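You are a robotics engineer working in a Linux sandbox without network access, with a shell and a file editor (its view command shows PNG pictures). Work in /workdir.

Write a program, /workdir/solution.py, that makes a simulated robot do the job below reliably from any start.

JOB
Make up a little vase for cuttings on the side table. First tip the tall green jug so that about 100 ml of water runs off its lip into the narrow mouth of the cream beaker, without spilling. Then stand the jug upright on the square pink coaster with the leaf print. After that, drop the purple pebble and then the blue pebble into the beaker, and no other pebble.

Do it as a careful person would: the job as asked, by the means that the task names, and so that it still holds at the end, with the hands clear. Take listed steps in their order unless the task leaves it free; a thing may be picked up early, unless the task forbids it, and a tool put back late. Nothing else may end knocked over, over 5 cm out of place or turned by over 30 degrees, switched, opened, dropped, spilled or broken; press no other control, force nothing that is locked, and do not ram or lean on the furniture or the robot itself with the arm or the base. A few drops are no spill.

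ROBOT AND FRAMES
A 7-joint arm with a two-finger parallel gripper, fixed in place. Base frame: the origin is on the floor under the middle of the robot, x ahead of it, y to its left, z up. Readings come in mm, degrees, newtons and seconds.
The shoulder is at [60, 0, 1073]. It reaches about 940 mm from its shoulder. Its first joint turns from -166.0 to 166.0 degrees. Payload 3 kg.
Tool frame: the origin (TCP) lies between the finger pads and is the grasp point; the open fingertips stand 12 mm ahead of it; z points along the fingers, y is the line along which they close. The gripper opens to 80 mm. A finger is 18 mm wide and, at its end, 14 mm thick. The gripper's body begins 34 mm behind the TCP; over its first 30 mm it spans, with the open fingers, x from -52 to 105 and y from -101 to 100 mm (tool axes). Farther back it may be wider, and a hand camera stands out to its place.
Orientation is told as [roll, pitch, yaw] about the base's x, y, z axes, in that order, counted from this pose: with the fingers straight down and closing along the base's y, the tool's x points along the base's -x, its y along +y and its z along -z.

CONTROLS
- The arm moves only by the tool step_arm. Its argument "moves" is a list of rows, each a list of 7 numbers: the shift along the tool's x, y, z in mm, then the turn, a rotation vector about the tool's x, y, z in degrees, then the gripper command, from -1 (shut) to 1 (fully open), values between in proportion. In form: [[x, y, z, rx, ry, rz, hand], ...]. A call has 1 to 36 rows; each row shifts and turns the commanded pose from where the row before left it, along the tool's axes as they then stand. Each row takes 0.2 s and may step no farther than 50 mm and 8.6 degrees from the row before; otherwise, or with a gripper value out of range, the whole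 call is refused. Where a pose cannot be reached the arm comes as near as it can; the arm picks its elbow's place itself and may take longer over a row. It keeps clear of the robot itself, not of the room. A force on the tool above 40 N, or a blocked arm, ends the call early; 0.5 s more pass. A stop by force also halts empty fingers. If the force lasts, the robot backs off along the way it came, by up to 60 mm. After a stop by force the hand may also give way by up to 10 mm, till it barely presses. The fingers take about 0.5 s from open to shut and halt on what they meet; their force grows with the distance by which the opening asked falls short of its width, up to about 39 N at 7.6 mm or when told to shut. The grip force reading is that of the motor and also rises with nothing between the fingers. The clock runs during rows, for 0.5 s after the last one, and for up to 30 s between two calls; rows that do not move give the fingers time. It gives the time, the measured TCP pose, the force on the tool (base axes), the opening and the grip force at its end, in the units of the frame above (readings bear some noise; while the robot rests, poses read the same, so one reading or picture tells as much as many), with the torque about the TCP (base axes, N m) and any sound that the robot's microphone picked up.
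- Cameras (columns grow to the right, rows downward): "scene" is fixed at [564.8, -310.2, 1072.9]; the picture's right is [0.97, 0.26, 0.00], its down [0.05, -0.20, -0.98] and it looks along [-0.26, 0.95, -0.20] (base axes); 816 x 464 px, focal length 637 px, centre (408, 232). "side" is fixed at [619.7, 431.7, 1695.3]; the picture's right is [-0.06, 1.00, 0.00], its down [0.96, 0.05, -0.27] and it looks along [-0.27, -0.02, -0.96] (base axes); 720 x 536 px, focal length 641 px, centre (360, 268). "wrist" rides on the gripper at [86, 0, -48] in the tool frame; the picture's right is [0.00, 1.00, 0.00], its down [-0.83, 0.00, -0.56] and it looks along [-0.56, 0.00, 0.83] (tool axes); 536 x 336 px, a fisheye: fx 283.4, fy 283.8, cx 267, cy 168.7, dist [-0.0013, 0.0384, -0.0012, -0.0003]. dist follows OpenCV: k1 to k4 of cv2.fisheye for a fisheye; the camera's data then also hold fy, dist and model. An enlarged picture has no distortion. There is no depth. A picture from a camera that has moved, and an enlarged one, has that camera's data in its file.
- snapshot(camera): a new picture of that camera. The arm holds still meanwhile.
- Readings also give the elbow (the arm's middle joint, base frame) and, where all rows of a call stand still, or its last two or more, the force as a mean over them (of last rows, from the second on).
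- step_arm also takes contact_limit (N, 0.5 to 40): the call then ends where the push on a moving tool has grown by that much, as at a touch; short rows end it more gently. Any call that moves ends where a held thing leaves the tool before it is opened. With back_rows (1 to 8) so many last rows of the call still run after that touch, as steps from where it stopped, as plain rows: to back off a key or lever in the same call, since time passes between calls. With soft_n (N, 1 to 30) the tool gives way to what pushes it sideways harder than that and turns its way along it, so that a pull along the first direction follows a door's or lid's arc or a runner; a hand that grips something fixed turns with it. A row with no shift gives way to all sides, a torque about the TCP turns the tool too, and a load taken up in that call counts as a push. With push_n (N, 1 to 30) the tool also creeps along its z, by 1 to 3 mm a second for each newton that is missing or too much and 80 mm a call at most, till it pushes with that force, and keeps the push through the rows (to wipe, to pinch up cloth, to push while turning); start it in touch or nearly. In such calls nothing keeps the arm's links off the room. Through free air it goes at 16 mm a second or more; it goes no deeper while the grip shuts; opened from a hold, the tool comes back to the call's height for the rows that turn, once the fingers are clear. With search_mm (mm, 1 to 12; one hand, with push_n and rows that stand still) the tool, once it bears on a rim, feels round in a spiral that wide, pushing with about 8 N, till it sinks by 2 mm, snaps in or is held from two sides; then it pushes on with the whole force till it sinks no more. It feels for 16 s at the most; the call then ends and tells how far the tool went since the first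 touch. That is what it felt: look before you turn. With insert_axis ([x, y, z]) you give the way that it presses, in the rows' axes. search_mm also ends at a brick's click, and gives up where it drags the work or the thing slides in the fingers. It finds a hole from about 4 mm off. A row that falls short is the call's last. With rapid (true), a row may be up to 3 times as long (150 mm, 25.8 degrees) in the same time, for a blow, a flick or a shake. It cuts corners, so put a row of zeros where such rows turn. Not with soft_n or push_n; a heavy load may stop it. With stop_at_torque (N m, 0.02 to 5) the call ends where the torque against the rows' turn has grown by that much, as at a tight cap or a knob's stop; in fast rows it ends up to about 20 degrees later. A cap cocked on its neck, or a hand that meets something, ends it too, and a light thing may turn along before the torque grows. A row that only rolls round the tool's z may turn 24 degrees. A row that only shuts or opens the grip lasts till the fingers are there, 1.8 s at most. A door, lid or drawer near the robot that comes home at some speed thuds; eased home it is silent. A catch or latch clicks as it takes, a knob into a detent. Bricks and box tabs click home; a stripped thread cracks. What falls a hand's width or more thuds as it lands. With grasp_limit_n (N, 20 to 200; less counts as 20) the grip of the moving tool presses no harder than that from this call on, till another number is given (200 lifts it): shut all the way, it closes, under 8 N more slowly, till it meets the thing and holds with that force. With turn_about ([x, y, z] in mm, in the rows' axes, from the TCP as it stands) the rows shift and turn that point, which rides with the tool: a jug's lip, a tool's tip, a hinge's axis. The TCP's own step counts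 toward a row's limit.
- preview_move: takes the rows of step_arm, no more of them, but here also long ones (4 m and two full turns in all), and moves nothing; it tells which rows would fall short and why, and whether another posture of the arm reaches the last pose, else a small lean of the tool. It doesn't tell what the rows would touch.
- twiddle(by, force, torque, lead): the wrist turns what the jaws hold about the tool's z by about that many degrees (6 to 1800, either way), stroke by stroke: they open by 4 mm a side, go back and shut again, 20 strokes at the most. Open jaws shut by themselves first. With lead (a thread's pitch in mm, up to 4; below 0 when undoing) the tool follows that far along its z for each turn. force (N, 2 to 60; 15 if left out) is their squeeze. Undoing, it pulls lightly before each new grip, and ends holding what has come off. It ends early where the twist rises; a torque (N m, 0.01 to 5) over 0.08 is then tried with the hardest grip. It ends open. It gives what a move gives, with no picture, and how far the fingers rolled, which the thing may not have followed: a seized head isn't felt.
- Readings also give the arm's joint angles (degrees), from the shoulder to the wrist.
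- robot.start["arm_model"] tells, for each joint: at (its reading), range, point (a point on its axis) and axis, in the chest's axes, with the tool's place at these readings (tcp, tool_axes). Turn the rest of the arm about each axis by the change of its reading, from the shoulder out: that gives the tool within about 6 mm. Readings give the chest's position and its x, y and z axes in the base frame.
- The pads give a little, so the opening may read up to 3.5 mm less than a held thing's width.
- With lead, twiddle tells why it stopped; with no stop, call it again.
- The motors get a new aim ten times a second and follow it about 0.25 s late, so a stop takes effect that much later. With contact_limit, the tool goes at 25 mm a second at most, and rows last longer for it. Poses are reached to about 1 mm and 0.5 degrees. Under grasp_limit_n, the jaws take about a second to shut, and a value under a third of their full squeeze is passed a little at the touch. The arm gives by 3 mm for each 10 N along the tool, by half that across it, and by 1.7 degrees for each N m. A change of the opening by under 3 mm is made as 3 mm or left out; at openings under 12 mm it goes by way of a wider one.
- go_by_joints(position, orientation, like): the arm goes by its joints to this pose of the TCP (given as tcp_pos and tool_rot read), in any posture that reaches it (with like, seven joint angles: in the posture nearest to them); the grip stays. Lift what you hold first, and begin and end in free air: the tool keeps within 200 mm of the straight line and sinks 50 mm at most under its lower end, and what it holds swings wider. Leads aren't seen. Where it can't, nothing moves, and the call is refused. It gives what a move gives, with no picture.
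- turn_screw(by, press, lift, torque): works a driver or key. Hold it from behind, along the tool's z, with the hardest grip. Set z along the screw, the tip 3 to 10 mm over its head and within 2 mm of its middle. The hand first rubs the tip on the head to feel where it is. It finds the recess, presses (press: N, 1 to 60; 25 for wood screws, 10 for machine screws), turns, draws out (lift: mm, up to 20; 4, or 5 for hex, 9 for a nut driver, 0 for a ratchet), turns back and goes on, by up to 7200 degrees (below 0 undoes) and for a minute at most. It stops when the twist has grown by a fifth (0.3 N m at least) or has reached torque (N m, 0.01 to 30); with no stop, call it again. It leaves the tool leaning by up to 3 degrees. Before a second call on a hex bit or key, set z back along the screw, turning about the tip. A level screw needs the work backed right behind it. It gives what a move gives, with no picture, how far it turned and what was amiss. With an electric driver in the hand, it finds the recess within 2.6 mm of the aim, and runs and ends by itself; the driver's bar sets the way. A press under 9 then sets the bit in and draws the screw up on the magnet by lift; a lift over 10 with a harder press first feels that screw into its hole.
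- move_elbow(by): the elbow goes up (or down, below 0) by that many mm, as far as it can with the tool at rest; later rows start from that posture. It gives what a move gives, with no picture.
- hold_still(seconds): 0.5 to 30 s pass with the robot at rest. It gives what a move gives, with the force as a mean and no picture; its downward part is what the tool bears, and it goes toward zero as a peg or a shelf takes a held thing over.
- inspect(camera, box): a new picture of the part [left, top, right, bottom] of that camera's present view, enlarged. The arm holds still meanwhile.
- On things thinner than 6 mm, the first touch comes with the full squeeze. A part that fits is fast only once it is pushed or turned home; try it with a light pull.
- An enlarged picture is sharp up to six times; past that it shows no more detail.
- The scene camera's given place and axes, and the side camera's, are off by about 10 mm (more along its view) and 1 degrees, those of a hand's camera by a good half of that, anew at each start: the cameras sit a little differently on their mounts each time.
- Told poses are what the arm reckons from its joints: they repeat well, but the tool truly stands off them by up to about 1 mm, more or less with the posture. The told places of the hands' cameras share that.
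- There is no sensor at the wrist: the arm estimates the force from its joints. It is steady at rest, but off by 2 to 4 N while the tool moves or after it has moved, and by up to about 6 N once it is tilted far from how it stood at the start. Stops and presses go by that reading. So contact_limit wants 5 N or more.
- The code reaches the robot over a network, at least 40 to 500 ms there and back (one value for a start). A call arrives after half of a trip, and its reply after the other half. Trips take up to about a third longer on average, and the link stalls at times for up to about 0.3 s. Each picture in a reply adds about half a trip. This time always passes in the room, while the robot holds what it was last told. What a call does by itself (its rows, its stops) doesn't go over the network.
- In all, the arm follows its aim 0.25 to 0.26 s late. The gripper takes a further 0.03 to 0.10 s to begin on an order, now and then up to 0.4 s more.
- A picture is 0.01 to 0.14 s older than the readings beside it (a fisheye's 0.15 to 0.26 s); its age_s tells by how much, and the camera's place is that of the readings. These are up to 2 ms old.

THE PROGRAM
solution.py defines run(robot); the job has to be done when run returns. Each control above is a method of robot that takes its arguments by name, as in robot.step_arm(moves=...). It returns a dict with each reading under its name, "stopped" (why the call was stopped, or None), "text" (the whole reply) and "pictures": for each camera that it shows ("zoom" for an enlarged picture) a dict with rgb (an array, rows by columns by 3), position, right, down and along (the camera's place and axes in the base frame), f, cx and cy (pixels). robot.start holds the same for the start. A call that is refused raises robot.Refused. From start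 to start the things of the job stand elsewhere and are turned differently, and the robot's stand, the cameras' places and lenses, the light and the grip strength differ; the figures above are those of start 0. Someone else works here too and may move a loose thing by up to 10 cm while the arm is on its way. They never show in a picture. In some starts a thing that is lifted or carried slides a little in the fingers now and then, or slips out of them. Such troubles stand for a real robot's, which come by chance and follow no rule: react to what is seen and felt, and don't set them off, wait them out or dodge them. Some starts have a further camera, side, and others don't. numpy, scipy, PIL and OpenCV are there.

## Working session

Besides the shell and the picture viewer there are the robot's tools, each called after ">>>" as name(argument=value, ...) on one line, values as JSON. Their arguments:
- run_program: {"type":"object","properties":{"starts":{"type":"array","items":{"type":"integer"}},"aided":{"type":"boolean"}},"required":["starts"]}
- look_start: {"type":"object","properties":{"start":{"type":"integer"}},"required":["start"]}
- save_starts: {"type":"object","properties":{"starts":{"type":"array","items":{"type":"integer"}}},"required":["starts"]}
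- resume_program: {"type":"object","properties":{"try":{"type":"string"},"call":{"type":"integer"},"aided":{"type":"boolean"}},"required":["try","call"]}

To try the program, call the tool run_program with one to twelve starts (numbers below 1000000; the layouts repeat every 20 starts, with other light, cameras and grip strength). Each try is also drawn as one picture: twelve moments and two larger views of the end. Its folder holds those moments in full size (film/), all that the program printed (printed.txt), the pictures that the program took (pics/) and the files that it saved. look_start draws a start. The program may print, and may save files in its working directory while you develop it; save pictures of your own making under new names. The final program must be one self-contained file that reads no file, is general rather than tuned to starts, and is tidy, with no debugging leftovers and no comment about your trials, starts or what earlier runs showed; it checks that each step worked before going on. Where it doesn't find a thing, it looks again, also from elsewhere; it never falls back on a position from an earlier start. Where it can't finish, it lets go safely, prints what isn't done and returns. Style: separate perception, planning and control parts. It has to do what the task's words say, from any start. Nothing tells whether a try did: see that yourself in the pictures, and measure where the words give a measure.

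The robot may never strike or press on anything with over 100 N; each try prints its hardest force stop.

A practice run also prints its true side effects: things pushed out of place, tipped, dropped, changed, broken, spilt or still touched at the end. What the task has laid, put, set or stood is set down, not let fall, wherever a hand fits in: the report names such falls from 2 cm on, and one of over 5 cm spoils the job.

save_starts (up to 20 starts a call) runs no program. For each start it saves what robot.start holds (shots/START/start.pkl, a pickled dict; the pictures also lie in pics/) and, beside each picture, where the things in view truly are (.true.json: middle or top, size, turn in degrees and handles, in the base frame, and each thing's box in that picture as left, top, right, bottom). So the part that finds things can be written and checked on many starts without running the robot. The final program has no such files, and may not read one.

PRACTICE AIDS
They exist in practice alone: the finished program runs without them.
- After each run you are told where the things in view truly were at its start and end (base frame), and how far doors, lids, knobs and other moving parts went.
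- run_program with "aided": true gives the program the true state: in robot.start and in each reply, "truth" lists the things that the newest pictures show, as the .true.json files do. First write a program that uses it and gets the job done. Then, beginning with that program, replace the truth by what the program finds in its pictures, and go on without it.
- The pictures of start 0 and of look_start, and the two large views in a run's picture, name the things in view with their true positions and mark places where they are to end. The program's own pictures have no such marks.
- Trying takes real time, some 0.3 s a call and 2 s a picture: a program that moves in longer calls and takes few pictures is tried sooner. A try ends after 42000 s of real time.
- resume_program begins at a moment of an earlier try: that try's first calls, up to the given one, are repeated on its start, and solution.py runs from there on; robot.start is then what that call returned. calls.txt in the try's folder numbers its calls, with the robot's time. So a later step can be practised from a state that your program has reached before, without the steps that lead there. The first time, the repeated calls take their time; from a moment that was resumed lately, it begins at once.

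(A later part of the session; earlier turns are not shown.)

```bash
cd /workdir; sed -n 420,546p dev/parts/e_job.py
```

```text
            arm.move(grip, speed=25, exact=True, contact_limit=15)
            arm.grip(0, 5)
            self.check_pebble(shape)
            arm.move(*self.planner.draw_in(grip, self.table_middle, self.posts(shape)), speed=60)
        finally:
            arm.move(backed(arm.tool, 45), speed=90)
        self.check_pebble(shape)
        return grip

    def pebble_in_place(self, shape, view):
        """Checks that a pebble lies where it was; gives its place."""
        seen, share = refine(view, shape, self.things[shape], reaches=(10, 6, 4))
        if share < 0.4 or gap(place(seen), place(self.things[shape])) > 7:
            raise Trouble(f"the {shape.name} is not where it was")
        return place(seen)

    def check_pebble(self, shape):
        if not 15 < self.arm.opening < 40:
            raise Trouble(f"the {shape.name} is not in the hand")

    def release_pebble(self, shape, grip):
        """Carries the pebble over the beaker's mouth and lets it fall."""
        arm, posts = self.arm, self.posts(shape, BEAKER)
        for _ in range(4):
            beaker = self.things[BEAKER]
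            drop = self.planner.pebble_drop(place(beaker), self.sunk, grip, self.things[shape], posts)
            arm.move(*self.planner.crossing(arm.tool, shifted(drop, UP * 38), self.table, posts), speed=120)
            self.update(self.eyes.look(), (BEAKER,))
            if gap(place(self.things[BEAKER]), place(beaker)) > 12:
                continue
            arm.move(shifted(drop, place(self.things[BEAKER]) - place(beaker)), speed=60, exact=True)
            _, score = search(self.eyes.look(), BEAKER, place(self.things[BEAKER]), 2)
            self.check_pebble(shape)
            if score > 0.3:
                arm.grip(arm.opening + 10)
                return
        raise Trouble("the hand is not over the beaker")

    def put_pebble_back(self, shape):
        """Lays a pebble that is still in the hand where it came from."""
        arm, posts = self.arm, self.posts(shape)
        arm.rest(0.5)
        if arm.command < -0.9 and arm.opening > 15:
            grip = self.planner.pebble_grip(self.things[shape], self.table_middle, posts)
            with suppress(Trouble):
                arm.move(*self.planner.crossing(arm.tool, backed(grip, 45), self.table, posts), speed=90)
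                arm.move(backed(grip, 3), contact_limit=10)
            arm.grip(PEBBLE_OPENING)
            arm.move(backed(arm.tool, 45))

    def pebble_went_in(self, shape, released):
        """Whether a pebble shows in the beaker, or at least was released over it and lies nowhere round it."""
        for twist in (None, -100, 100):
            view = self.look_down(place(self.things[BEAKER]), 420, twist)
            self.update(view, (BEAKER,))
            beaker = place(self.things[BEAKER])
            self.sunk = sunk_pebbles(self.eyes.zoom(view, beaker + UP * 70, 50), beaker)
            shows = len(self.sunk) > self.dropped
            stray = None if shows and released else locate(view, shape, beaker, 300)
            if stray is not None and gap(place(stray), beaker) > BEAKER_RADIUS:
                self.things[shape] = stray
                return False
            if shows:
                return True
        return released

    def drop_pebble(self, shape):
        """Drops a pebble into the beaker; takes it anew if it was moved, slipped or fell beside it."""
        for _ in range(7):
            grip, released = None, False
            try:
                grip = self.take_pebble(shape)
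                self.release_pebble(shape, grip)
                released = True
            except Trouble as trouble:
                print(f"Trouble with the {shape.name}: {trouble}.")
                self.put_pebble_back(shape)
            if grip is not None and self.pebble_went_in(shape, released):
                del self.things[shape]
                self.dropped += 1
                return
        raise Trouble(f"the {shape.name} could not be brought into the beaker")

    def check_water(self):
        """Checks that the water is still in the beaker now that the pebbles lie in it."""
        for twist in (None, -100, 100):
            view = self.look_down(place(self.things[BEAKER]), 390, twist, slant=160)
            self.update(view, (BEAKER,))
            beaker = self.things[BEAKER]
            ml = beaker_fill(self.eyes.zoom(view, place(beaker) + UP * 70, 62), beaker)
            if ml is not None and ml - self.dropped * PEBBLE_ML > self.poured - LOST_ML:
                return
        raise Trouble("the beaker shows less water than was poured into it")

    def withdraw(self):
        """Sets the jug down if it is still held, and takes the hand clear of the things."""
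        if self.held is not None:
            try:
                self.check_hold()
                self.put_jug(place(self.things[JUG]))
            except Trouble:
                self.touch_down()
                self.let_go()
        if self.table is not None:
            self.arm.move(self.raised(self.arm.tool))


def run(robot):
    job = Job(robot)
    steps = [("find the things", job.survey),
             ("take the jug", job.take_jug),
             ("pour about 100 ml into the beaker", job.pour),
             ("stand the jug on the coaster", job.stand_jug),
             ("drop the purple pebble into the beaker", lambda: job.drop_pebble(PURPLE)),
             ("drop the blue pebble into the beaker", lambda: job.drop_pebble(BLUE)),
             ("keep the water in the beaker", job.check_water)]
    try:
        while steps:
            steps[0][1]()
            steps.pop(0)
        print("The job is done.")
    except (Trouble, ValueError) as trouble:
        print(f"Stopped: {trouble}. Not done: {'; '.join(name for name, _ in steps)}.")
    try:
        job.withdraw()
    except Trouble as trouble:
        print(f"The hand could not withdraw: {trouble}.")
```

```bash
cd /workdir; cat dev/parts/a_base.py dev/parts/d_control.py
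```

```text
"""Pour 100 ml from the jug into the beaker, stand the jug on the coaster, drop in two pebbles.

Lengths are in mm, angles in degrees, and poses are 4 x 4 matrices in the robot's base frame.
"""
from contextlib import suppress
from itertools import takewhile

import cv2
import numpy as np
from scipy.ndimage import gaussian_filter1d, map_coordinates
from scipy.optimize import brentq
from scipy.spatial.transform import Rotation
from scipy.stats import trim_mean

# ---------------------------------------------------------------------------------------------
# Geometry and the shapes of the things
# ---------------------------------------------------------------------------------------------

AHEAD, LEFT, UP = np.eye(3)
TOOL_DOWN = np.diag([-1.0, 1.0, -1.0])

# The jug's frame: origin in the middle of its foot, x toward the handle. Profiles are (r, z).
JUG_WALL = np.array([[65.0, 0.5], [62.0, 80.5], [44.7, 170.2], [55.0, 230.0]])
JUG_INSIDE = np.array([[62.4, 3.0], [59.5, 80.5], [42.2, 170.2], [52.5, 230.0]])
JUG_HANDLE = np.array([[70, 197], [96, 191], [105, 183], [111.5, 173], [109, 156], [98, 135], [81, 97]])
HANDLE_RADIUS = 6.3
HANDLE_ARM = np.array([0.891, 0.0, -0.454])  # the direction of its top arm
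HANDLE_GRIP = np.array([91.1, 0.0, 179.4])
JUG_HEIGHT, JUG_RADIUS, JUG_SIDE_AREA = 230.0, 65.0, 24500.0
LIP = np.array([-55.0, 0.0, JUG_HEIGHT])
TOE = np.array([-JUG_RADIUS, 0.0, 0.0])

BEAKER_HEIGHT, BEAKER_RADIUS, BEAKER_MOUTH = 85.0, 38.0, 32.4
BEAKER_INSIDE = np.array([[26.7, 8.0], [31.0, 14.0], [33.7, 27.0], [33.4, 60.0], [32.4, 85.0]])
COASTER_HEIGHT, COASTER_SIDE = 5.0, 95.0
PEBBLE_SIZE, PEBBLE_ML = np.array([36.0, 27.0, 19.0]), 10.0

TARGET_ML = 100.0


class Trouble(Exception):
    """A step did not work out."""


class FellShort(Trouble):
    """The arm did not get to a pose."""


def unit(v):
    return v / np.linalg.norm(v, axis=-1, keepdims=True)


def heading(degrees):
    a = np.radians(degrees)
    return np.stack([np.cos(a), np.sin(a), np.zeros_like(a)], axis=-1)


def bearing(v):
    return float(np.degrees(np.arctan2(v[1], v[0])))


def wrap(degrees):
    return (degrees + 180.0) % 360.0 - 180.0


def gap(a, b):
    """Distance between two points as seen from above."""
    return float(np.hypot(a[0] - b[0], a[1] - b[1]))


def spin(vector):
    """Rotation matrix of a rotation vector in degrees."""
    return Rotation.from_rotvec(np.radians(vector)).as_matrix()


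def spin_vector(matrix):
    return np.degrees(Rotation.from_matrix(matrix).as_rotvec())


def axes_from(z, x):
    z = unit(z)
    x = unit(x - z * (x @ z))
    return np.column_stack([x, np.cross(z, x), z])


def pose(axes, at, point=np.zeros(3)):
    """The pose with these axes that has its own `point` at the place `at`."""
    result = np.eye(4)
    result[:3, :3], result[:3, 3] = axes, at - axes @ point
    return result


def standing(at, yaw):
    return pose(spin(UP * yaw), at)


def apply(transform, points):
    return points @ transform[:3, :3].T + transform[:3, 3]


def inverse(transform):
    return np.linalg.inv(transform)


def shifted(transform, by):
    return pose(transform[:3, :3], place(transform) + by)


def backed(tool, distance):
    """The tool's pose drawn back along its fingers."""
    return shifted(tool, -distance * tool[:3, 2])


def between(start, end, part, pivot=np.zeros(3)):
    """The pose a part of the way from one pose to another, on which its point `pivot` goes straight."""
    turn = spin_vector(start[:3, :3].T @ end[:3, :3])
    return pose(start[:3, :3] @ spin(turn * part), apply(start, pivot) * (1 - part) + apply(end, pivot) * part, pivot)


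def place(transform):
    return transform[:3, 3]


def yaw_of(transform):
    return bearing(transform[:3, 0])


def tilt_of(transform):
    return float(np.degrees(np.arccos(np.clip(transform[2, 2], -1, 1))))


def oval_size(points, width, yaw):
    """How many times as large as a pebble's outline, seen from above, the like ovals through the points are."""
    return np.linalg.norm(points @ spin(UP * yaw) / [PEBBLE_SIZE[0], width, 1], axis=-1) * 2


def volume(inside, level):
    """The ml that an upright vessel with the profile `inside` holds up to a level."""
    heights = np.linspace(inside[0, 1], level, 50)
    return float(np.pi * np.mean(np.interp(heights, inside[:, 1], inside[:, 0]) ** 2) * (level - inside[0, 1]) / 1000)


# ---------------------------------------------------------------------------------------------
# Control
# ---------------------------------------------------------------------------------------------

MAX_ROWS, FULL_OPENING = 36, 80.0


class Arm:
    """Moves the tool through poses and keeps the latest readings."""

    def __init__(self, robot):
        self.robot = robot
        self.readings = robot.start
        self.command = 1.0

    @property
    def tool(self):
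        axes = Rotation.from_euler("xyz", self.readings["tool_rot"], degrees=True).as_matrix() @ TOOL_DOWN
        return pose(axes, np.array(self.readings["tcp_pos"], dtype=float))

    @property
    def opening(self):
        return self.readings["opening"]

    def call(self, control, **arguments):
        try:
            return getattr(self.robot, control)(**arguments)
        except self.robot.Refused as refusal:
            raise FellShort(f"the robot refused a call: {refusal}") from refusal

    def drive(self, control, **arguments):
        self.readings = self.call(control, **arguments)
        if self.readings["stopped"]:
            raise Trouble(self.readings["stopped"].split(";")[0])

    def row(self, start, end):
        step = inverse(start) @ end
        return [float(v) for v in (*place(step), *spin_vector(step[:3, :3]), self.command)]

    def leg(self, start, end, speed, turn_rate, pivot, ramp):
        """The poses, one to a row, that carry the tool's point `pivot` in a straight line.

        With a `ramp`, it gathers and loses speed over that many rows and fits into one call.
        """
        turn = np.linalg.norm(spin_vector(start[:3, :3].T @ end[:3, :3]))
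        length = np.linalg.norm(apply(end, pivot) - apply(start, pivot))
        swing = np.radians(turn) * np.linalg.norm(pivot)
        seconds = max(length / speed, turn / turn_rate, (length + swing) / 240)
        count = max(1, int(np.ceil(seconds / ROW_SECONDS - 1e-6)))
        rows = np.arange(min(count + ramp, MAX_ROWS) if ramp else count)
        paces = 0.5 + np.minimum(np.minimum(rows, rows[::-1]), ramp)
        return [between(start, end, part, pivot) for part in np.cumsum(paces) / paces.sum()]

    def follow(self, poses, **options):
        """Runs through poses, one to a row."""
        poses = [self.tool, *poses]
        rows = [self.row(start, end) for start, end in zip(poses, poses[1:])]
        for first in range(0, len(rows), MAX_ROWS):
            self.drive("step_arm", moves=rows[first:first + MAX_ROWS], **options)

    def move(self, *targets, speed=200.0, turn_rate=40.0, pivot=np.zeros(3), ramp=0, exact=False, **options):
        """Goes through the targets and checks that it arrived; with `exact` it trims what is left."""
        poses = [self.tool]
        for target in targets:
            poses += self.leg(poses[-1], target, speed, turn_rate, pivot, ramp)
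        self.follow(poses[1:], **options)
        if self.miss(targets[-1]) > (1.2 if exact else 5.0):
            self.follow(self.leg(self.tool, targets[-1], speed / 2, turn_rate / 2, pivot, ramp), **options)
        if self.miss(targets[-1]) > 10.0:
            raise FellShort("the arm fell short of its aim")

    def miss(self, target):
        step = inverse(self.tool) @ target
        return max(np.linalg.norm(place(step)), 2 * np.linalg.norm(spin_vector(step[:3, :3])))

    def swing(self, target, joints):
        """Goes by the joints, for large turns of the hand in free air."""
        angles = Rotation.from_matrix(target[:3, :3] @ TOOL_DOWN.T).as_euler("xyz", degrees=True)
        self.drive("go_by_joints", position=place(target).tolist(), orientation=angles.tolist(), like=joints.tolist())

    def set_opening(self, opening):
        """Sets the opening that the fingers take during the next move."""
        self.command = 2 * opening / FULL_OPENING - 1

    def grip(self, opening, rows=4, **options):
        self.set_opening(opening)
        self.follow([self.tool] * rows, **options)

    def rest(self, seconds):
        self.drive("hold_still", seconds=seconds)


class Eyes:
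    """Takes pictures, and corrects those of the hand's camera by what is known of its mount and colours."""

    def __init__(self, arm):
        self.arm = arm
        self.mount = Mount()
        self.cast = finger_cast(View(arm.readings["pictures"]["wrist"], arm.tool), arm.opening)

    def corrected(self, picture):
        view = View(picture, self.arm.tool, self.cast)
        view.camera = self.mount.camera(view)
        return view

    def look(self):
        self.arm.rest(0.5)
        return self.corrected(self.arm.call("snapshot", camera="wrist")["pictures"]["wrist"])

    def zoom(self, view, point, radius):
        return self.corrected(self.arm.call("inspect", camera="wrist", box=view.box(point, radius))["pictures"]["zoom"])

    def scene(self):
        return View(self.arm.call("snapshot", camera="scene")["pictures"]["scene"])
```

```bash
cd /workdir; cat dev/parts/b_perception.py
```

```text
# ---------------------------------------------------------------------------------------------
# Perception
# ---------------------------------------------------------------------------------------------

MAP_STEP = 2.0
FLOOR_SHADE = 3.7  # how far the dark of the jug's floor reaches up its wall
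WOOD_TINT = np.array([0.10, -0.11])  # redness and blueness of the table in white light


class View:
    """A picture, freed of its colour cast, and its camera; `camera` is the told pose until it is corrected."""

    def __init__(self, picture, tool=None, cast=(0.0, 0.0)):
        gains = np.exp([-cast[0], 0.0, -cast[1]])
        self.rgb = np.minimum(picture["rgb"] * gains, 255 * gains.min()).astype(np.float32)
        axes = Rotation.from_matrix(np.column_stack([picture[key] for key in ("right", "down", "along")]))
        self.camera = self.told = pose(axes.as_matrix(), np.array(picture["position"], dtype=float))
        self.tool = tool
        self.focal = np.array([picture["f"], picture.get("fy", picture["f"])])
        self.centre = np.array([picture["cx"], picture["cy"]])
        self.fisheye = np.r_[picture["dist"][::-1], 1.0] if picture.get("model") == "fisheye" else None
        red, green, blue = np.moveaxis(self.rgb, -1, 0)
        self.light = (red + green + blue) / 3
        self.redness = np.log((red + 8) / (green + 8))
        self.blueness = np.log((blue + 8) / (green + 8))

    def pixels(self, local):
        """Columns and rows of points in the camera's frame."""
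        if self.fisheye is None:
            return self.centre + self.focal * local[..., :2] / np.maximum(local[..., 2:], 1e-3)
        off_axis = np.linalg.norm(local[..., :2], axis=-1, keepdims=True) + 1e-9
        angle = np.arctan2(off_axis, local[..., 2:])
        return self.centre + self.focal * local[..., :2] / off_axis * angle * np.polyval(self.fisheye, angle ** 2)

    def project(self, points):
        return self.pixels(apply(inverse(self.camera), points))

    def read(self, image, pixels):
        """The image's values at these pixels; NaN outside it."""
        return map_coordinates(image.astype(np.float32), [pixels[..., 1], pixels[..., 0]], order=1, cval=np.nan)

    def at(self, image, points):
        return self.read(image, self.project(points))

    def box(self, point, radius):
        """The part of the picture that shows a ball round a point."""
        half = radius * self.focal[0] / np.linalg.norm(point - place(self.camera))
        corners = np.clip(self.project(point) + [[-half], [half]], 0, self.light.shape[::-1])
        return [int(v) for v in corners.ravel()]


def level_grid(middle, reach, step=MAP_STEP):
    """Points on a level square round `middle`: a picture read at them is a map seen from above."""
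    steps = np.arange(-reach, reach + step / 2, step)
    return middle + steps[:, None, None] * LEFT + steps[None, :, None] * AHEAD


def ring(radius, z, count):
    """Points of a level circle, and the directions along it."""
    angles = np.arange(count) * 360.0 / count
    return heading(angles) * radius + UP * z, heading(angles + 90)


def along_path(corners, step):
    """Points along a line of straight pieces, clear of its corners, and the directions along it."""
    points, directions = [], []
    for start, end in zip(corners, corners[1:]):
        count = max(1, int(np.linalg.norm(end - start) / step))
        points.append(start + np.outer((np.arange(count) + 0.5) / count, end - start))
        directions.append(np.tile(unit(end - start), (count, 1)))
    return np.vstack(points), np.vstack(directions)


class Shape:
    """The looks of a thing, in its own frame.

    `mask(view)` is an image that is high on the thing, `tone(view)` one in which its edge is measured.
    `top()` gives points and outward directions of the level outline, `height` above the table, by which
    it is searched for at the turns `yaws`. `outline(eye)` gives the points of its outline as seen from
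    an eye, the directions along it and those outward across it.
    """
    yaws, reaches = [0.0], (5, 3, 2)

    def plausible(self, view, thing):
        return True


class JugShape(Shape):
    name, height = "green jug", JUG_HEIGHT
    handle = np.insert(JUG_HANDLE, 1, 0.0, axis=1)

    def mask(self, view):
        return np.clip((0.02 - view.redness) / 0.1, 0, 1)

    def tone(self, view):
        return view.rgb[..., 1] - view.rgb[..., 0]

    def top(self):
        points, _ = ring(JUG_WALL[-1, 0], 0, 48)
        return points, unit(points)

    def covers(self, eye, points):
        """Whether the jug's body lies on the lines of sight through these points."""
        rays = unit(points - eye)
        on_ray = points[:, None] + rays[:, None] * np.r_[-250:-20:5, -20:20:0.5, 20:250:5][:, None]
        wall = np.interp(on_ray[..., 2], JUG_WALL[:, 1], JUG_WALL[:, 0], left=-1, right=-1)
        return (np.hypot(on_ray[..., 0], on_ray[..., 1]) < wall).any(axis=1)

    def body_outline(self, eye):
        profile, slopes = along_path(np.insert(JUG_WALL, 1, 0.0, axis=1), 6)
        cosines = (profile[:, 0] + slopes[:, 0] / slopes[:, 2] * (eye[2] - profile[:, 2])) / (gap(eye, UP) + 1e-6)
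        grazed = np.abs(cosines) < 0.98
        curves = [ring(radius, z, 72) for radius, z in JUG_WALL[[0, 1, 3]]]
        for side in (-1, 1):
            out = heading(bearing(eye) + side * np.degrees(np.arccos(cosines[grazed])))
            curves.append([out * part[grazed, :1] + UP * part[grazed, 2:] for part in (profile, slopes)])
        points, along = (np.tile(np.vstack(part), (2, 1)) for part in zip(*curves))
        along[len(points) // 2:] *= -1
        across = unit(np.cross(along, points - eye))
        keep = self.covers(eye, points - 1.5 * across) & ~self.covers(eye, points + 0.7 * across)
        return points[keep], along[keep], across[keep]

    def handle_outline(self, eye):
        tube, along = (np.tile(part, (2, 1)) for part in along_path(self.handle, 4))
        along[len(tube) // 2:] *= -1
        across = unit(np.cross(along, tube - eye))
        beside = unit(tube + (HANDLE_RADIUS + 2) * across - eye)
        keep = np.linalg.norm(np.cross(beside[:, None], tube - eye), axis=-1).min(axis=1) > HANDLE_RADIUS + 1
        keep &= ~self.covers(eye, tube + (HANDLE_RADIUS + 4) * across) & ~self.covers(eye, tube)
        return (tube + HANDLE_RADIUS * across)[keep], along[keep], across[keep]

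    def outline(self, eye):
        return tuple(np.vstack(parts) for parts in zip(self.body_outline(eye), self.handle_outline(eye)))

    def handle_seen(self, view, jug):
        """The jug, turned to where the picture shows its handle."""
        tube, mask = along_path(self.handle, 6)[0], cv2.blur(self.mask(view), (5, 5))

        def score(turned):
            hidden = self.covers(apply(inverse(turned), place(view.camera)), tube)
            return np.where(hidden, 0.3, np.nan_to_num(view.at(mask, apply(turned, tube)))).mean()

        return max((standing(place(jug), yaw) for yaw in range(0, 360, 3)), key=score)


class BeakerShape(Shape):
    """Known by the edge between its bright rim and its darker inside."""
    name, height, reaches = "cream beaker", BEAKER_HEIGHT, (4, 3, 2)

    def mask(self, view):
        return np.log(view.light + 8) * 2.5

    def tone(self, view):
        return 0.4 * view.light

    def top(self):
        points, _ = ring(BEAKER_MOUTH, 0, 48)
        return points, -unit(points)

    def outline(self, eye):
        points, along = ring(BEAKER_MOUTH, BEAKER_HEIGHT, 60)
        return points, along, unit(np.cross(along, points - eye))

    def plausible(self, view, thing):
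        rim = apply(thing, ring(BEAKER_MOUTH + 1.5, BEAKER_HEIGHT, 30)[0])
        return np.mean((np.abs(view.at(view.redness, rim) - 0.03) < 0.09) & (view.at(view.blueness, rim) < 0.02)) > 0.5


class CoasterShape(Shape):
    name, height, yaws = "pink coaster", COASTER_HEIGHT, np.arange(0.0, 90.0, 5.0)
    border = along_path(heading(np.arange(45.0, 406.0, 90.0)) * COASTER_SIDE / np.sqrt(2), 7)

    def mask(self, view):
        return np.clip(np.minimum(view.redness - 0.12, view.blueness - 0.02) / 0.06, 0, 1)

    def tone(self, view):
        return (view.rgb[..., 0] + view.rgb[..., 2]) / 2 - view.rgb[..., 1]

    def top(self):
        points, along = self.border
        return points, np.cross(along, UP)

    def outline(self, eye):
        points, along = self.border
        points = points + UP * self.height
        return points, along, -unit(np.cross(along, points - eye))


class PebbleShape(Shape):
    """`hue` is the sign of the redness that comes with the pebble's blueness, or 0 for one without colour."""
    height, yaws, reaches = PEBBLE_SIZE[2] / 2, np.arange(0.0, 180.0, 15.0), (6, 4, 4)

    def __init__(self, colour, hue):
        self.name, self.hue = colour + " pebble", hue

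    def vivid(self, view):
        return ((view.blueness > 0.16) & (view.redness < 0.9 * view.blueness) & (view.light > 60)).astype(np.float32)

    def mask(self, view):
        vivid = self.vivid(view)
        amount, red = (cv2.GaussianBlur(part.astype(np.float32), (0, 0), 7) for part in (vivid, vivid * view.redness))
        if self.hue == 0:
            return np.clip((view.blueness - view.redness + 0.17) / 0.08, 0, 1) * (amount < 0.01)
        return np.clip((view.blueness + 0.06) / 0.15, 0, 1) * (amount > 0.02) * (self.hue * (red - 0.01 * amount) > 0)

    def tone(self, view):
        return 150 * (view.blueness - 0.6 * view.redness * (self.hue <= 0))

    def top(self):
        points, _ = ring(1.0, 0, 32)
        return points * PEBBLE_SIZE / 2, unit(points / PEBBLE_SIZE)

    def outline(self, eye):
        half, middle = PEBBLE_SIZE / 2, UP * self.height
        axes = axes_from((eye - middle) / half, AHEAD)
        points, along = (part @ axes.T * half for part in ring(1.0, 0, 32))
        return points + middle, unit(along), -unit(np.cross(along, points + middle - eye))

    def plausible(self, view, thing):
        """It has its colour, and there is wood round it."""
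        coloured = np.nan_to_num(view.at(self.vivid(view), level_grid(place(thing) + UP * self.height, 10))).mean()
        around = apply(thing, ring(27, 0, 60)[0])
        tints = np.column_stack([view.at(view.redness, around), view.at(view.blueness, around)])
        light = view.at(view.light, around)
        wood = (np.abs(tints - WOOD_TINT) < 0.1).all(axis=1) & (np.abs(light - np.roll(light, 1)) < 0.06 * light)
        return wood.mean() > 0.4 and (self.hue == 0 or coloured > 0.15)


JUG, BEAKER, COASTER = JugShape(), BeakerShape(), CoasterShape()
PEBBLES = PURPLE, BLUE, GREY = PebbleShape("purple", 1), PebbleShape("blue", -1), PebbleShape("grey", 0)


def search(view, shape, middle, reach):
    """The pose of a standing shape within `reach` of `middle` whose top fits best, and a score up to 1."""
    margin = 36
    grid = level_grid(middle + UP * shape.height, reach + margin * MAP_STEP)
    flat = cv2.GaussianBlur(view.at(shape.mask(view), grid), (5, 5), 0.9)
    slopes = np.nan_to_num(np.array(np.gradient(flat))[::-1])
    slopes /= np.hypot(np.linalg.norm(slopes, axis=0), 0.08)
    size, best, best_score = len(grid) - 2 * margin, None, -1.0
    for yaw in shape.yaws:
        points, across = (part @ spin(UP * yaw).T for part in shape.top())
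        score = np.zeros((size, size))
        for (column, row), (x, y) in zip(np.rint(points[:, :2] / MAP_STEP).astype(int) + margin, across[:, :2]):
            part = slopes[:, row:row + size, column:column + size]
            score -= (x * part[0] + y * part[1]) / len(points)
        if score.max() > best_score:
            row, column = np.unravel_index(score.argmax(), score.shape)
            best, best_score = standing(grid[row + margin, column + margin] - UP * shape.height, yaw), score.max()
    return best, best_score


def trace(view, shape, seen, reach):
    """Looks for edges within `reach` pixels of a shape's outline; `seen` is its pose in the camera's frame.

    Gives the outline's points that have an edge, for each the plane through the camera in which that
    edge lies (scaled so that distances from it come in pixels), and how many points were in view.
    """
    points, along, across = shape.outline(place(inverse(seen)))
    rays, along, across = unit(apply(seen, points)), along @ seen[:3, :3].T, across @ seen[:3, :3].T
    steps = np.arange(-reach - 2, reach + 2.1, 0.5)
    pixels = view.pixels(rays[:, None] + across[:, None] * steps[:, None] / view.focal[0])
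    tones, masks = (view.read(image, pixels) for image in (shape.tone(view), shape.mask(view)))
    in_view = np.isfinite(tones).all(axis=1)
    fall = -2 * gaussian_filter1d(np.nan_to_num(tones), 1.5, axis=1, order=1)
    fitting = np.clip(-20 * gaussian_filter1d(np.nan_to_num(masks), 2.5, axis=1, order=1), 0, 1)
    index = 3 + (np.clip(fall, 0, 12) * fitting * np.exp(-0.5 * (steps / (reach + 1)) ** 2))[:, 3:-3].argmax(axis=1)
    rows = np.arange(len(points))
    for _ in range(2):
        index = index - 1 + fall[rows[:, None], index[:, None] + [-1, 0, 1]].argmax(axis=1)
    before, peak, after = (fall[rows, index + step] for step in (-1, 0, 1))
    found = in_view & (peak > 2.0) & (peak >= np.maximum(before, after)) & (fitting[rows, index] > 0.3)
    offset = steps[index] + 0.25 * (after - before) / np.maximum(2 * peak - before - after, 1e-6)
    planes = unit(np.cross(along, rays + across * offset[:, None] / view.focal[0])) * view.focal[0]
    return points[found], planes[found], int(in_view.sum())


def fit(pairs, model, spreads, reaches, first=None):
    """Fits outlines to edges. `pairs` are (view, shape); `model(x)` gives each shape's pose in its camera's frame.

    The unknowns x are expected within `spreads` of zero. The edges are looked for once for each of
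    `reaches`, the first time at the poses `first` if they are given. Gives x and, for each pair, the
    share of its outline that lies on an edge.
    """
    x, spreads = np.zeros(len(spreads)), np.array(spreads, dtype=float)

    def misses(values):
        return [(unit(apply(seen, points)) * planes).sum(axis=1)
                for seen, (points, planes, _) in zip(model(values), traces)]

    for reach in reaches:
        traces = [trace(view, shape, seen, reach) for (view, shape), seen in zip(pairs, first or model(x))]
        first, miss = None, np.hstack(misses(x))
        slopes = np.column_stack([np.hstack(misses(x + step)) - miss for step in 0.01 * np.eye(len(x))]) / 0.01
        change = np.zeros(len(x))
        for scale in reach * np.array([4, 1, 0.5, 0.25, 0.25]):
            weighted = slopes.T / (1 + ((miss + slopes @ change) / scale) ** 2)
            change = -np.linalg.solve(weighted @ slopes + np.diag(spreads ** -2), weighted @ miss + x / spreads ** 2)
        x = x + change
    hits = [(np.abs(miss) < reaches[-1] / 1.4).sum() for miss in misses(x)]
    return x, [hit / max(count, 25) for hit, (_, _, count) in zip(hits, traces)]


def moved(thing, x, y, z, turn):
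    return standing(place(thing) + [x, y, z], yaw_of(thing) + turn)


def refine(view, shape, thing, rise=0.01, reaches=None):
    """The pose of a standing thing near `thing` that fits the picture, and the share of its outline seen there."""
    x, (share,) = fit([(view, shape)], lambda x: [inverse(view.camera) @ moved(thing, *x)], [10, 10, rise, 5],
                      reaches or shape.reaches)
    return moved(thing, *x), share


def locate(view, shape, near, reach, rises=(0.0,)):
    """A standing thing's pose within `reach` of the point `near`, or None; `rises` are heights to try."""
    thing, score = max((search(view, shape, near + UP * rise, reach) for rise in rises), key=lambda found: found[1])
    if score < 0.35:
        return None
    if shape is JUG:
        thing = JUG.handle_seen(view, thing)
    thing, share = refine(view, shape, thing, rise=20.0 if len(rises) > 1 else 0.01)
    return thing if share > 0.6 and shape.plausible(view, thing) else None


def spot_jug(view):
    """Roughly where the jug stands, by the size of the largest smooth green patch in a view from the side."""
    smooth = cv2.GaussianBlur(view.light, (0, 0), 1.0)
    grain = cv2.blur(np.abs(cv2.Laplacian(smooth, cv2.CV_32F)) / (smooth + 20), (7, 7))
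    redness, blueness = (cv2.blur(tint, (3, 3)) for tint in (view.redness, view.blueness))
    for leeway in (0.4, 0.1):
        grey = (np.abs(redness) < 2 * leeway) & (np.abs(redness + blueness) < leeway) & (np.abs(view.light - 165) < 70)
        redness, blueness = (tint - np.median(tint[grey]) for tint in (redness, blueness))
    green = (redness < -0.06) & (redness + blueness < -0.1) & (blueness < 0.04) & (blueness > -0.3)
    green &= view.rgb[..., 0] < 245
    count, labels, stats, _ = cv2.connectedComponentsWithStats(
        cv2.erode((green & (grain < 0.016)).astype(np.uint8), np.ones((11, 11))))
    if count < 2 or stats[1:, cv2.CC_STAT_AREA].max() < 400:
        return None
    seed = (labels == 1 + stats[1:, cv2.CC_STAT_AREA].argmax()).astype(np.uint8)
    rows, columns = np.nonzero(cv2.dilate(seed, np.ones((25, 25))) & green)
    ray = np.r_[(np.array([columns.mean(), rows.mean()]) - view.centre) / view.focal, 1.0]
    depth = view.focal[0] * np.sqrt(JUG_SIDE_AREA * np.linalg.norm(ray) / len(rows))
    return apply(view.camera, ray * depth) - UP * 0.47 * JUG_HEIGHT


def finger_cast(view, opening):
    """How much redder and bluer than in white light the hand's own grey fingers look."""
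    points = apply(view.tool, np.array([[9, side * (opening / 2 + out), z] for side in (-1, 1)
                                        for out in range(4, 10) for z in range(-28, 4)]))
    sound = view.at(view.rgb.max(axis=-1), points) < 245
    return np.array([np.median(view.at(tint, points)[sound]) if sound.any() else 0.0
                     for tint in (view.redness, view.blueness)])


def table_cast(view, middle):
    """How much redder and bluer than in white light the table looks round a point on it."""
    grid = level_grid(middle, 140)
    tints = np.stack([view.at(view.redness, grid), view.at(view.blueness, grid)], axis=-1).reshape(-1, 2) - WOOD_TINT
    wood = (np.abs(tints) < 0.12).all(axis=1)
    return np.median(tints[wood], axis=0) if wood.mean() > 0.1 else np.zeros(2)


class Mount:
    """How the hand's camera truly sits, compared with what the robot tells.

    `shift` and `turn` are in the tool's axes; `offset` lies between the told places of camera and tool.
    """

    def __init__(self, shift=np.zeros(3), turn=np.zeros(3), offset=np.zeros(3)):
        self.shift, self.turn, self.offset = shift, turn, offset

    def camera(self, view):
        axes = view.tool[:3, :3]
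        return pose(spin(axes @ self.turn) @ view.told[:3, :3], place(view.told) - self.offset + axes @ self.shift)


def calibrate(sightings):
    """Fits the camera's mount, the table's height and the things' poses to sightings (view, shape, pose, key).

    Sightings with the same key show a thing at the same place. Gives the mount, the poses by key, and
    the share of each sighting's outline that agrees.
    """
    views = {sighting[0] for sighting in sightings}
    terms = np.vstack([np.hstack([np.eye(3), view.tool[:3, :3]]) for view in views] + [0.3 * np.eye(6)[:3]])
    apart = np.hstack([place(view.told) - place(view.tool) for view in views] + [np.zeros(3)])
    offset = np.linalg.lstsq(terms, apart, rcond=None)[0][:3]
    guesses = {key: thing for _, _, thing, key in reversed(sightings)}
    table = np.median([place(thing)[2] for _, _, thing, _ in sightings])

    def unpack(x):
        things = {key: moved(thing, dx, dy, table + x[6] - place(thing)[2], turn)
                  for (key, thing), (dx, dy, turn) in zip(guesses.items(), x[7:].reshape(-1, 3))}
        return Mount(x[:3], x[3:6], offset), things

    def model(x):
        mount, things = unpack(x)
        return [inverse(mount.camera(view)) @ things[key] for view, _, _, key in sightings]

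    first = [inverse(view.camera) @ moved(thing, 0, 0, 0, 90 * round((yaw_of(guesses[key]) - yaw_of(thing)) / 90))
             for view, _, thing, key in sightings]
    spreads = [8] * 3 + [1] * 3 + [30] + [20, 20, 5] * len(guesses)
    x, shares = fit([sighting[:2] for sighting in sightings], model, spreads, (3, 4, 2, 2), first)
    return (*unpack(x), shares)


def held_jug(view, held):
    """The jug's pose in the tool's frame, near the pose `held`, and the share of its outline seen there.

    The jug turns about the pinch and slides between the pads, but cannot move across them.
    """
    def slipped(x):
        return pose(spin(x[:3]), x[3:]) @ held

    tool = inverse(view.camera) @ view.tool
    x, (share,) = fit([(view, JUG)], lambda x: [tool @ slipped(x)], [2, 2, 2, 4, 0.15, 4], (24, 14, 8, 4, 2, 2, 2))
    return slipped(x), share


def wall_edge(view, vessel, inside, image, levels):
    """The height among `levels` at which an image falls most on a vessel's inner wall, and by how much.

    `inside` is the wall's profile. The edge is measured on the far side, where the eye sees it best.
    """
    eye = apply(inverse(vessel), place(view.camera))
    around = heading(bearing(-eye) + np.arange(-40.0, 40.0, 0.5))
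    wall = around[:, None] * np.interp(levels, inside[:, 1], inside[:, 0])[:, None] + UP * levels[:, None]
    tones = view.at(image, apply(vessel, wall))
    for radius, z in inside[-2:]:
        crossing = wall + (eye - wall) * (z - wall[..., 2:]) / (eye[2] - wall[..., 2:])
        tones[(np.hypot(crossing[..., 0], crossing[..., 1]) > radius - 1) & (wall[..., 2] < z)] = np.nan
    step = levels[1] - levels[0]
    strips = tones.reshape(-1, 10, len(levels)).mean(axis=1)
    fall = np.nan_to_num(-gaussian_filter1d(strips, 0.6 / step, axis=1, order=1, mode="nearest") * 1.5 / step)
    overall = gaussian_filter1d(fall.mean(axis=0), 0.6 / step)
    close = fall * (np.abs(levels - levels[overall.argmax()]) < 3)
    clear = close.max(axis=1) >= 0.5 * np.median(close.max(axis=1))
    return trim_mean(levels[close.argmax(axis=1)][clear], 0.2), close.max(axis=1).mean()


def jug_fill(view, jug):
    """The water in the standing jug in ml, from the strip of wet wall above its dark floor, or None."""
    floor, contrast = wall_edge(view, jug, JUG_INSIDE, -np.log(view.light), np.arange(-12.0, 20.0, 0.1))
    surface, wetness = wall_edge(view, jug, JUG_INSIDE, view.blueness, np.arange(floor + 6, floor + 50, 0.1))
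    level = JUG_INSIDE[0, 1] + surface - floor + FLOOR_SHADE
    return volume(JUG_INSIDE, level) if min(contrast, 4 * wetness) > 0.03 else None


def beaker_fill(view, beaker):
    """The water in the beaker in ml, from an enlarged view into it, or None."""
    beaker, share = refine(view, BEAKER, beaker, reaches=(14, 8, 5))
    if share < 0.5:
        return None
    surface, wetness = wall_edge(view, beaker, BEAKER_INSIDE, view.blueness - view.redness, np.arange(10.0, 78.0, 0.1))
    return volume(BEAKER_INSIDE, surface) if wetness > 0.04 else 0.0


def beaker_from_above(view, near):
    """The beaker's place, close to `near`, by the outer edge of its bright rim in a view straight down into it."""
    grid, out = level_grid(np.zeros(3), 48, 0.25), np.linalg.norm(level_grid(np.zeros(3), 41, 0.25), axis=-1)
    light = view.at(view.light, near + UP * BEAKER_HEIGHT + grid)
    rim, table = (band / band.sum() for band in (abs(out - 35.5) < 1.5, abs(out - 38.5) < 1.5))
    score = cv2.filter2D(np.log(np.nan_to_num(light, nan=np.nanmedian(light)) + 8), -1, rim - table)
    return near + grid.reshape(-1, 3)[(score * (np.linalg.norm(grid, axis=-1) < 7)).argmax()]


def sunk_pebbles(view, near):
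    """Up to two pebbles under the beaker's water, by their colour and their glinting edges in an enlarged view.

    Gives for each its offset from the beaker's middle, its width as seen from above and its yaw.
    """
    beaker, grid = beaker_from_above(view, near), level_grid(np.zeros(3), 45, 0.5)
    out = np.linalg.norm(grid, axis=-1)
    light, tint = (np.nan_to_num(view.at(cv2.GaussianBlur(image, (0, 0), 1.0), beaker + UP * 14 + grid))
                   for image in (np.log(view.light + 8), view.redness + view.blueness))
    glint = cv2.GaussianBlur(np.clip((light - cv2.medianBlur(light, 5)) / 0.03, 0, 1) * (out < 33), (0, 0), 1.2)
    free, pebbles = out < 22, []

    def match(width, yaw):
        sizes = oval_size(level_grid(np.zeros(3), 24, 0.5), width, yaw)
        edge, core, halo = (part / part.sum() for part in (abs(sizes - 1) < 0.04, sizes < 0.9, abs(sizes - 1.2) < 0.1))
        score = (cv2.filter2D(glint, -1, edge - halo) + cv2.filter2D(tint, -1, core - halo)) * free
        return score.max(), width, yaw, grid.reshape(-1, 3)[score.argmax()]

    for least in (0.17, 0.21):
        score, width, yaw, offset = max((match(width, yaw) for width in (27, 24, 20) for yaw in range(0, 180, 10)),
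                                        key=lambda found: found[0])
        if score < least:
            break
        pebbles.append((offset, width, yaw))
        sizes = oval_size(grid - offset, width, yaw)
        glint, free = glint * (sizes > 1.15), free & (sizes > 0.8)
    return pebbles
```

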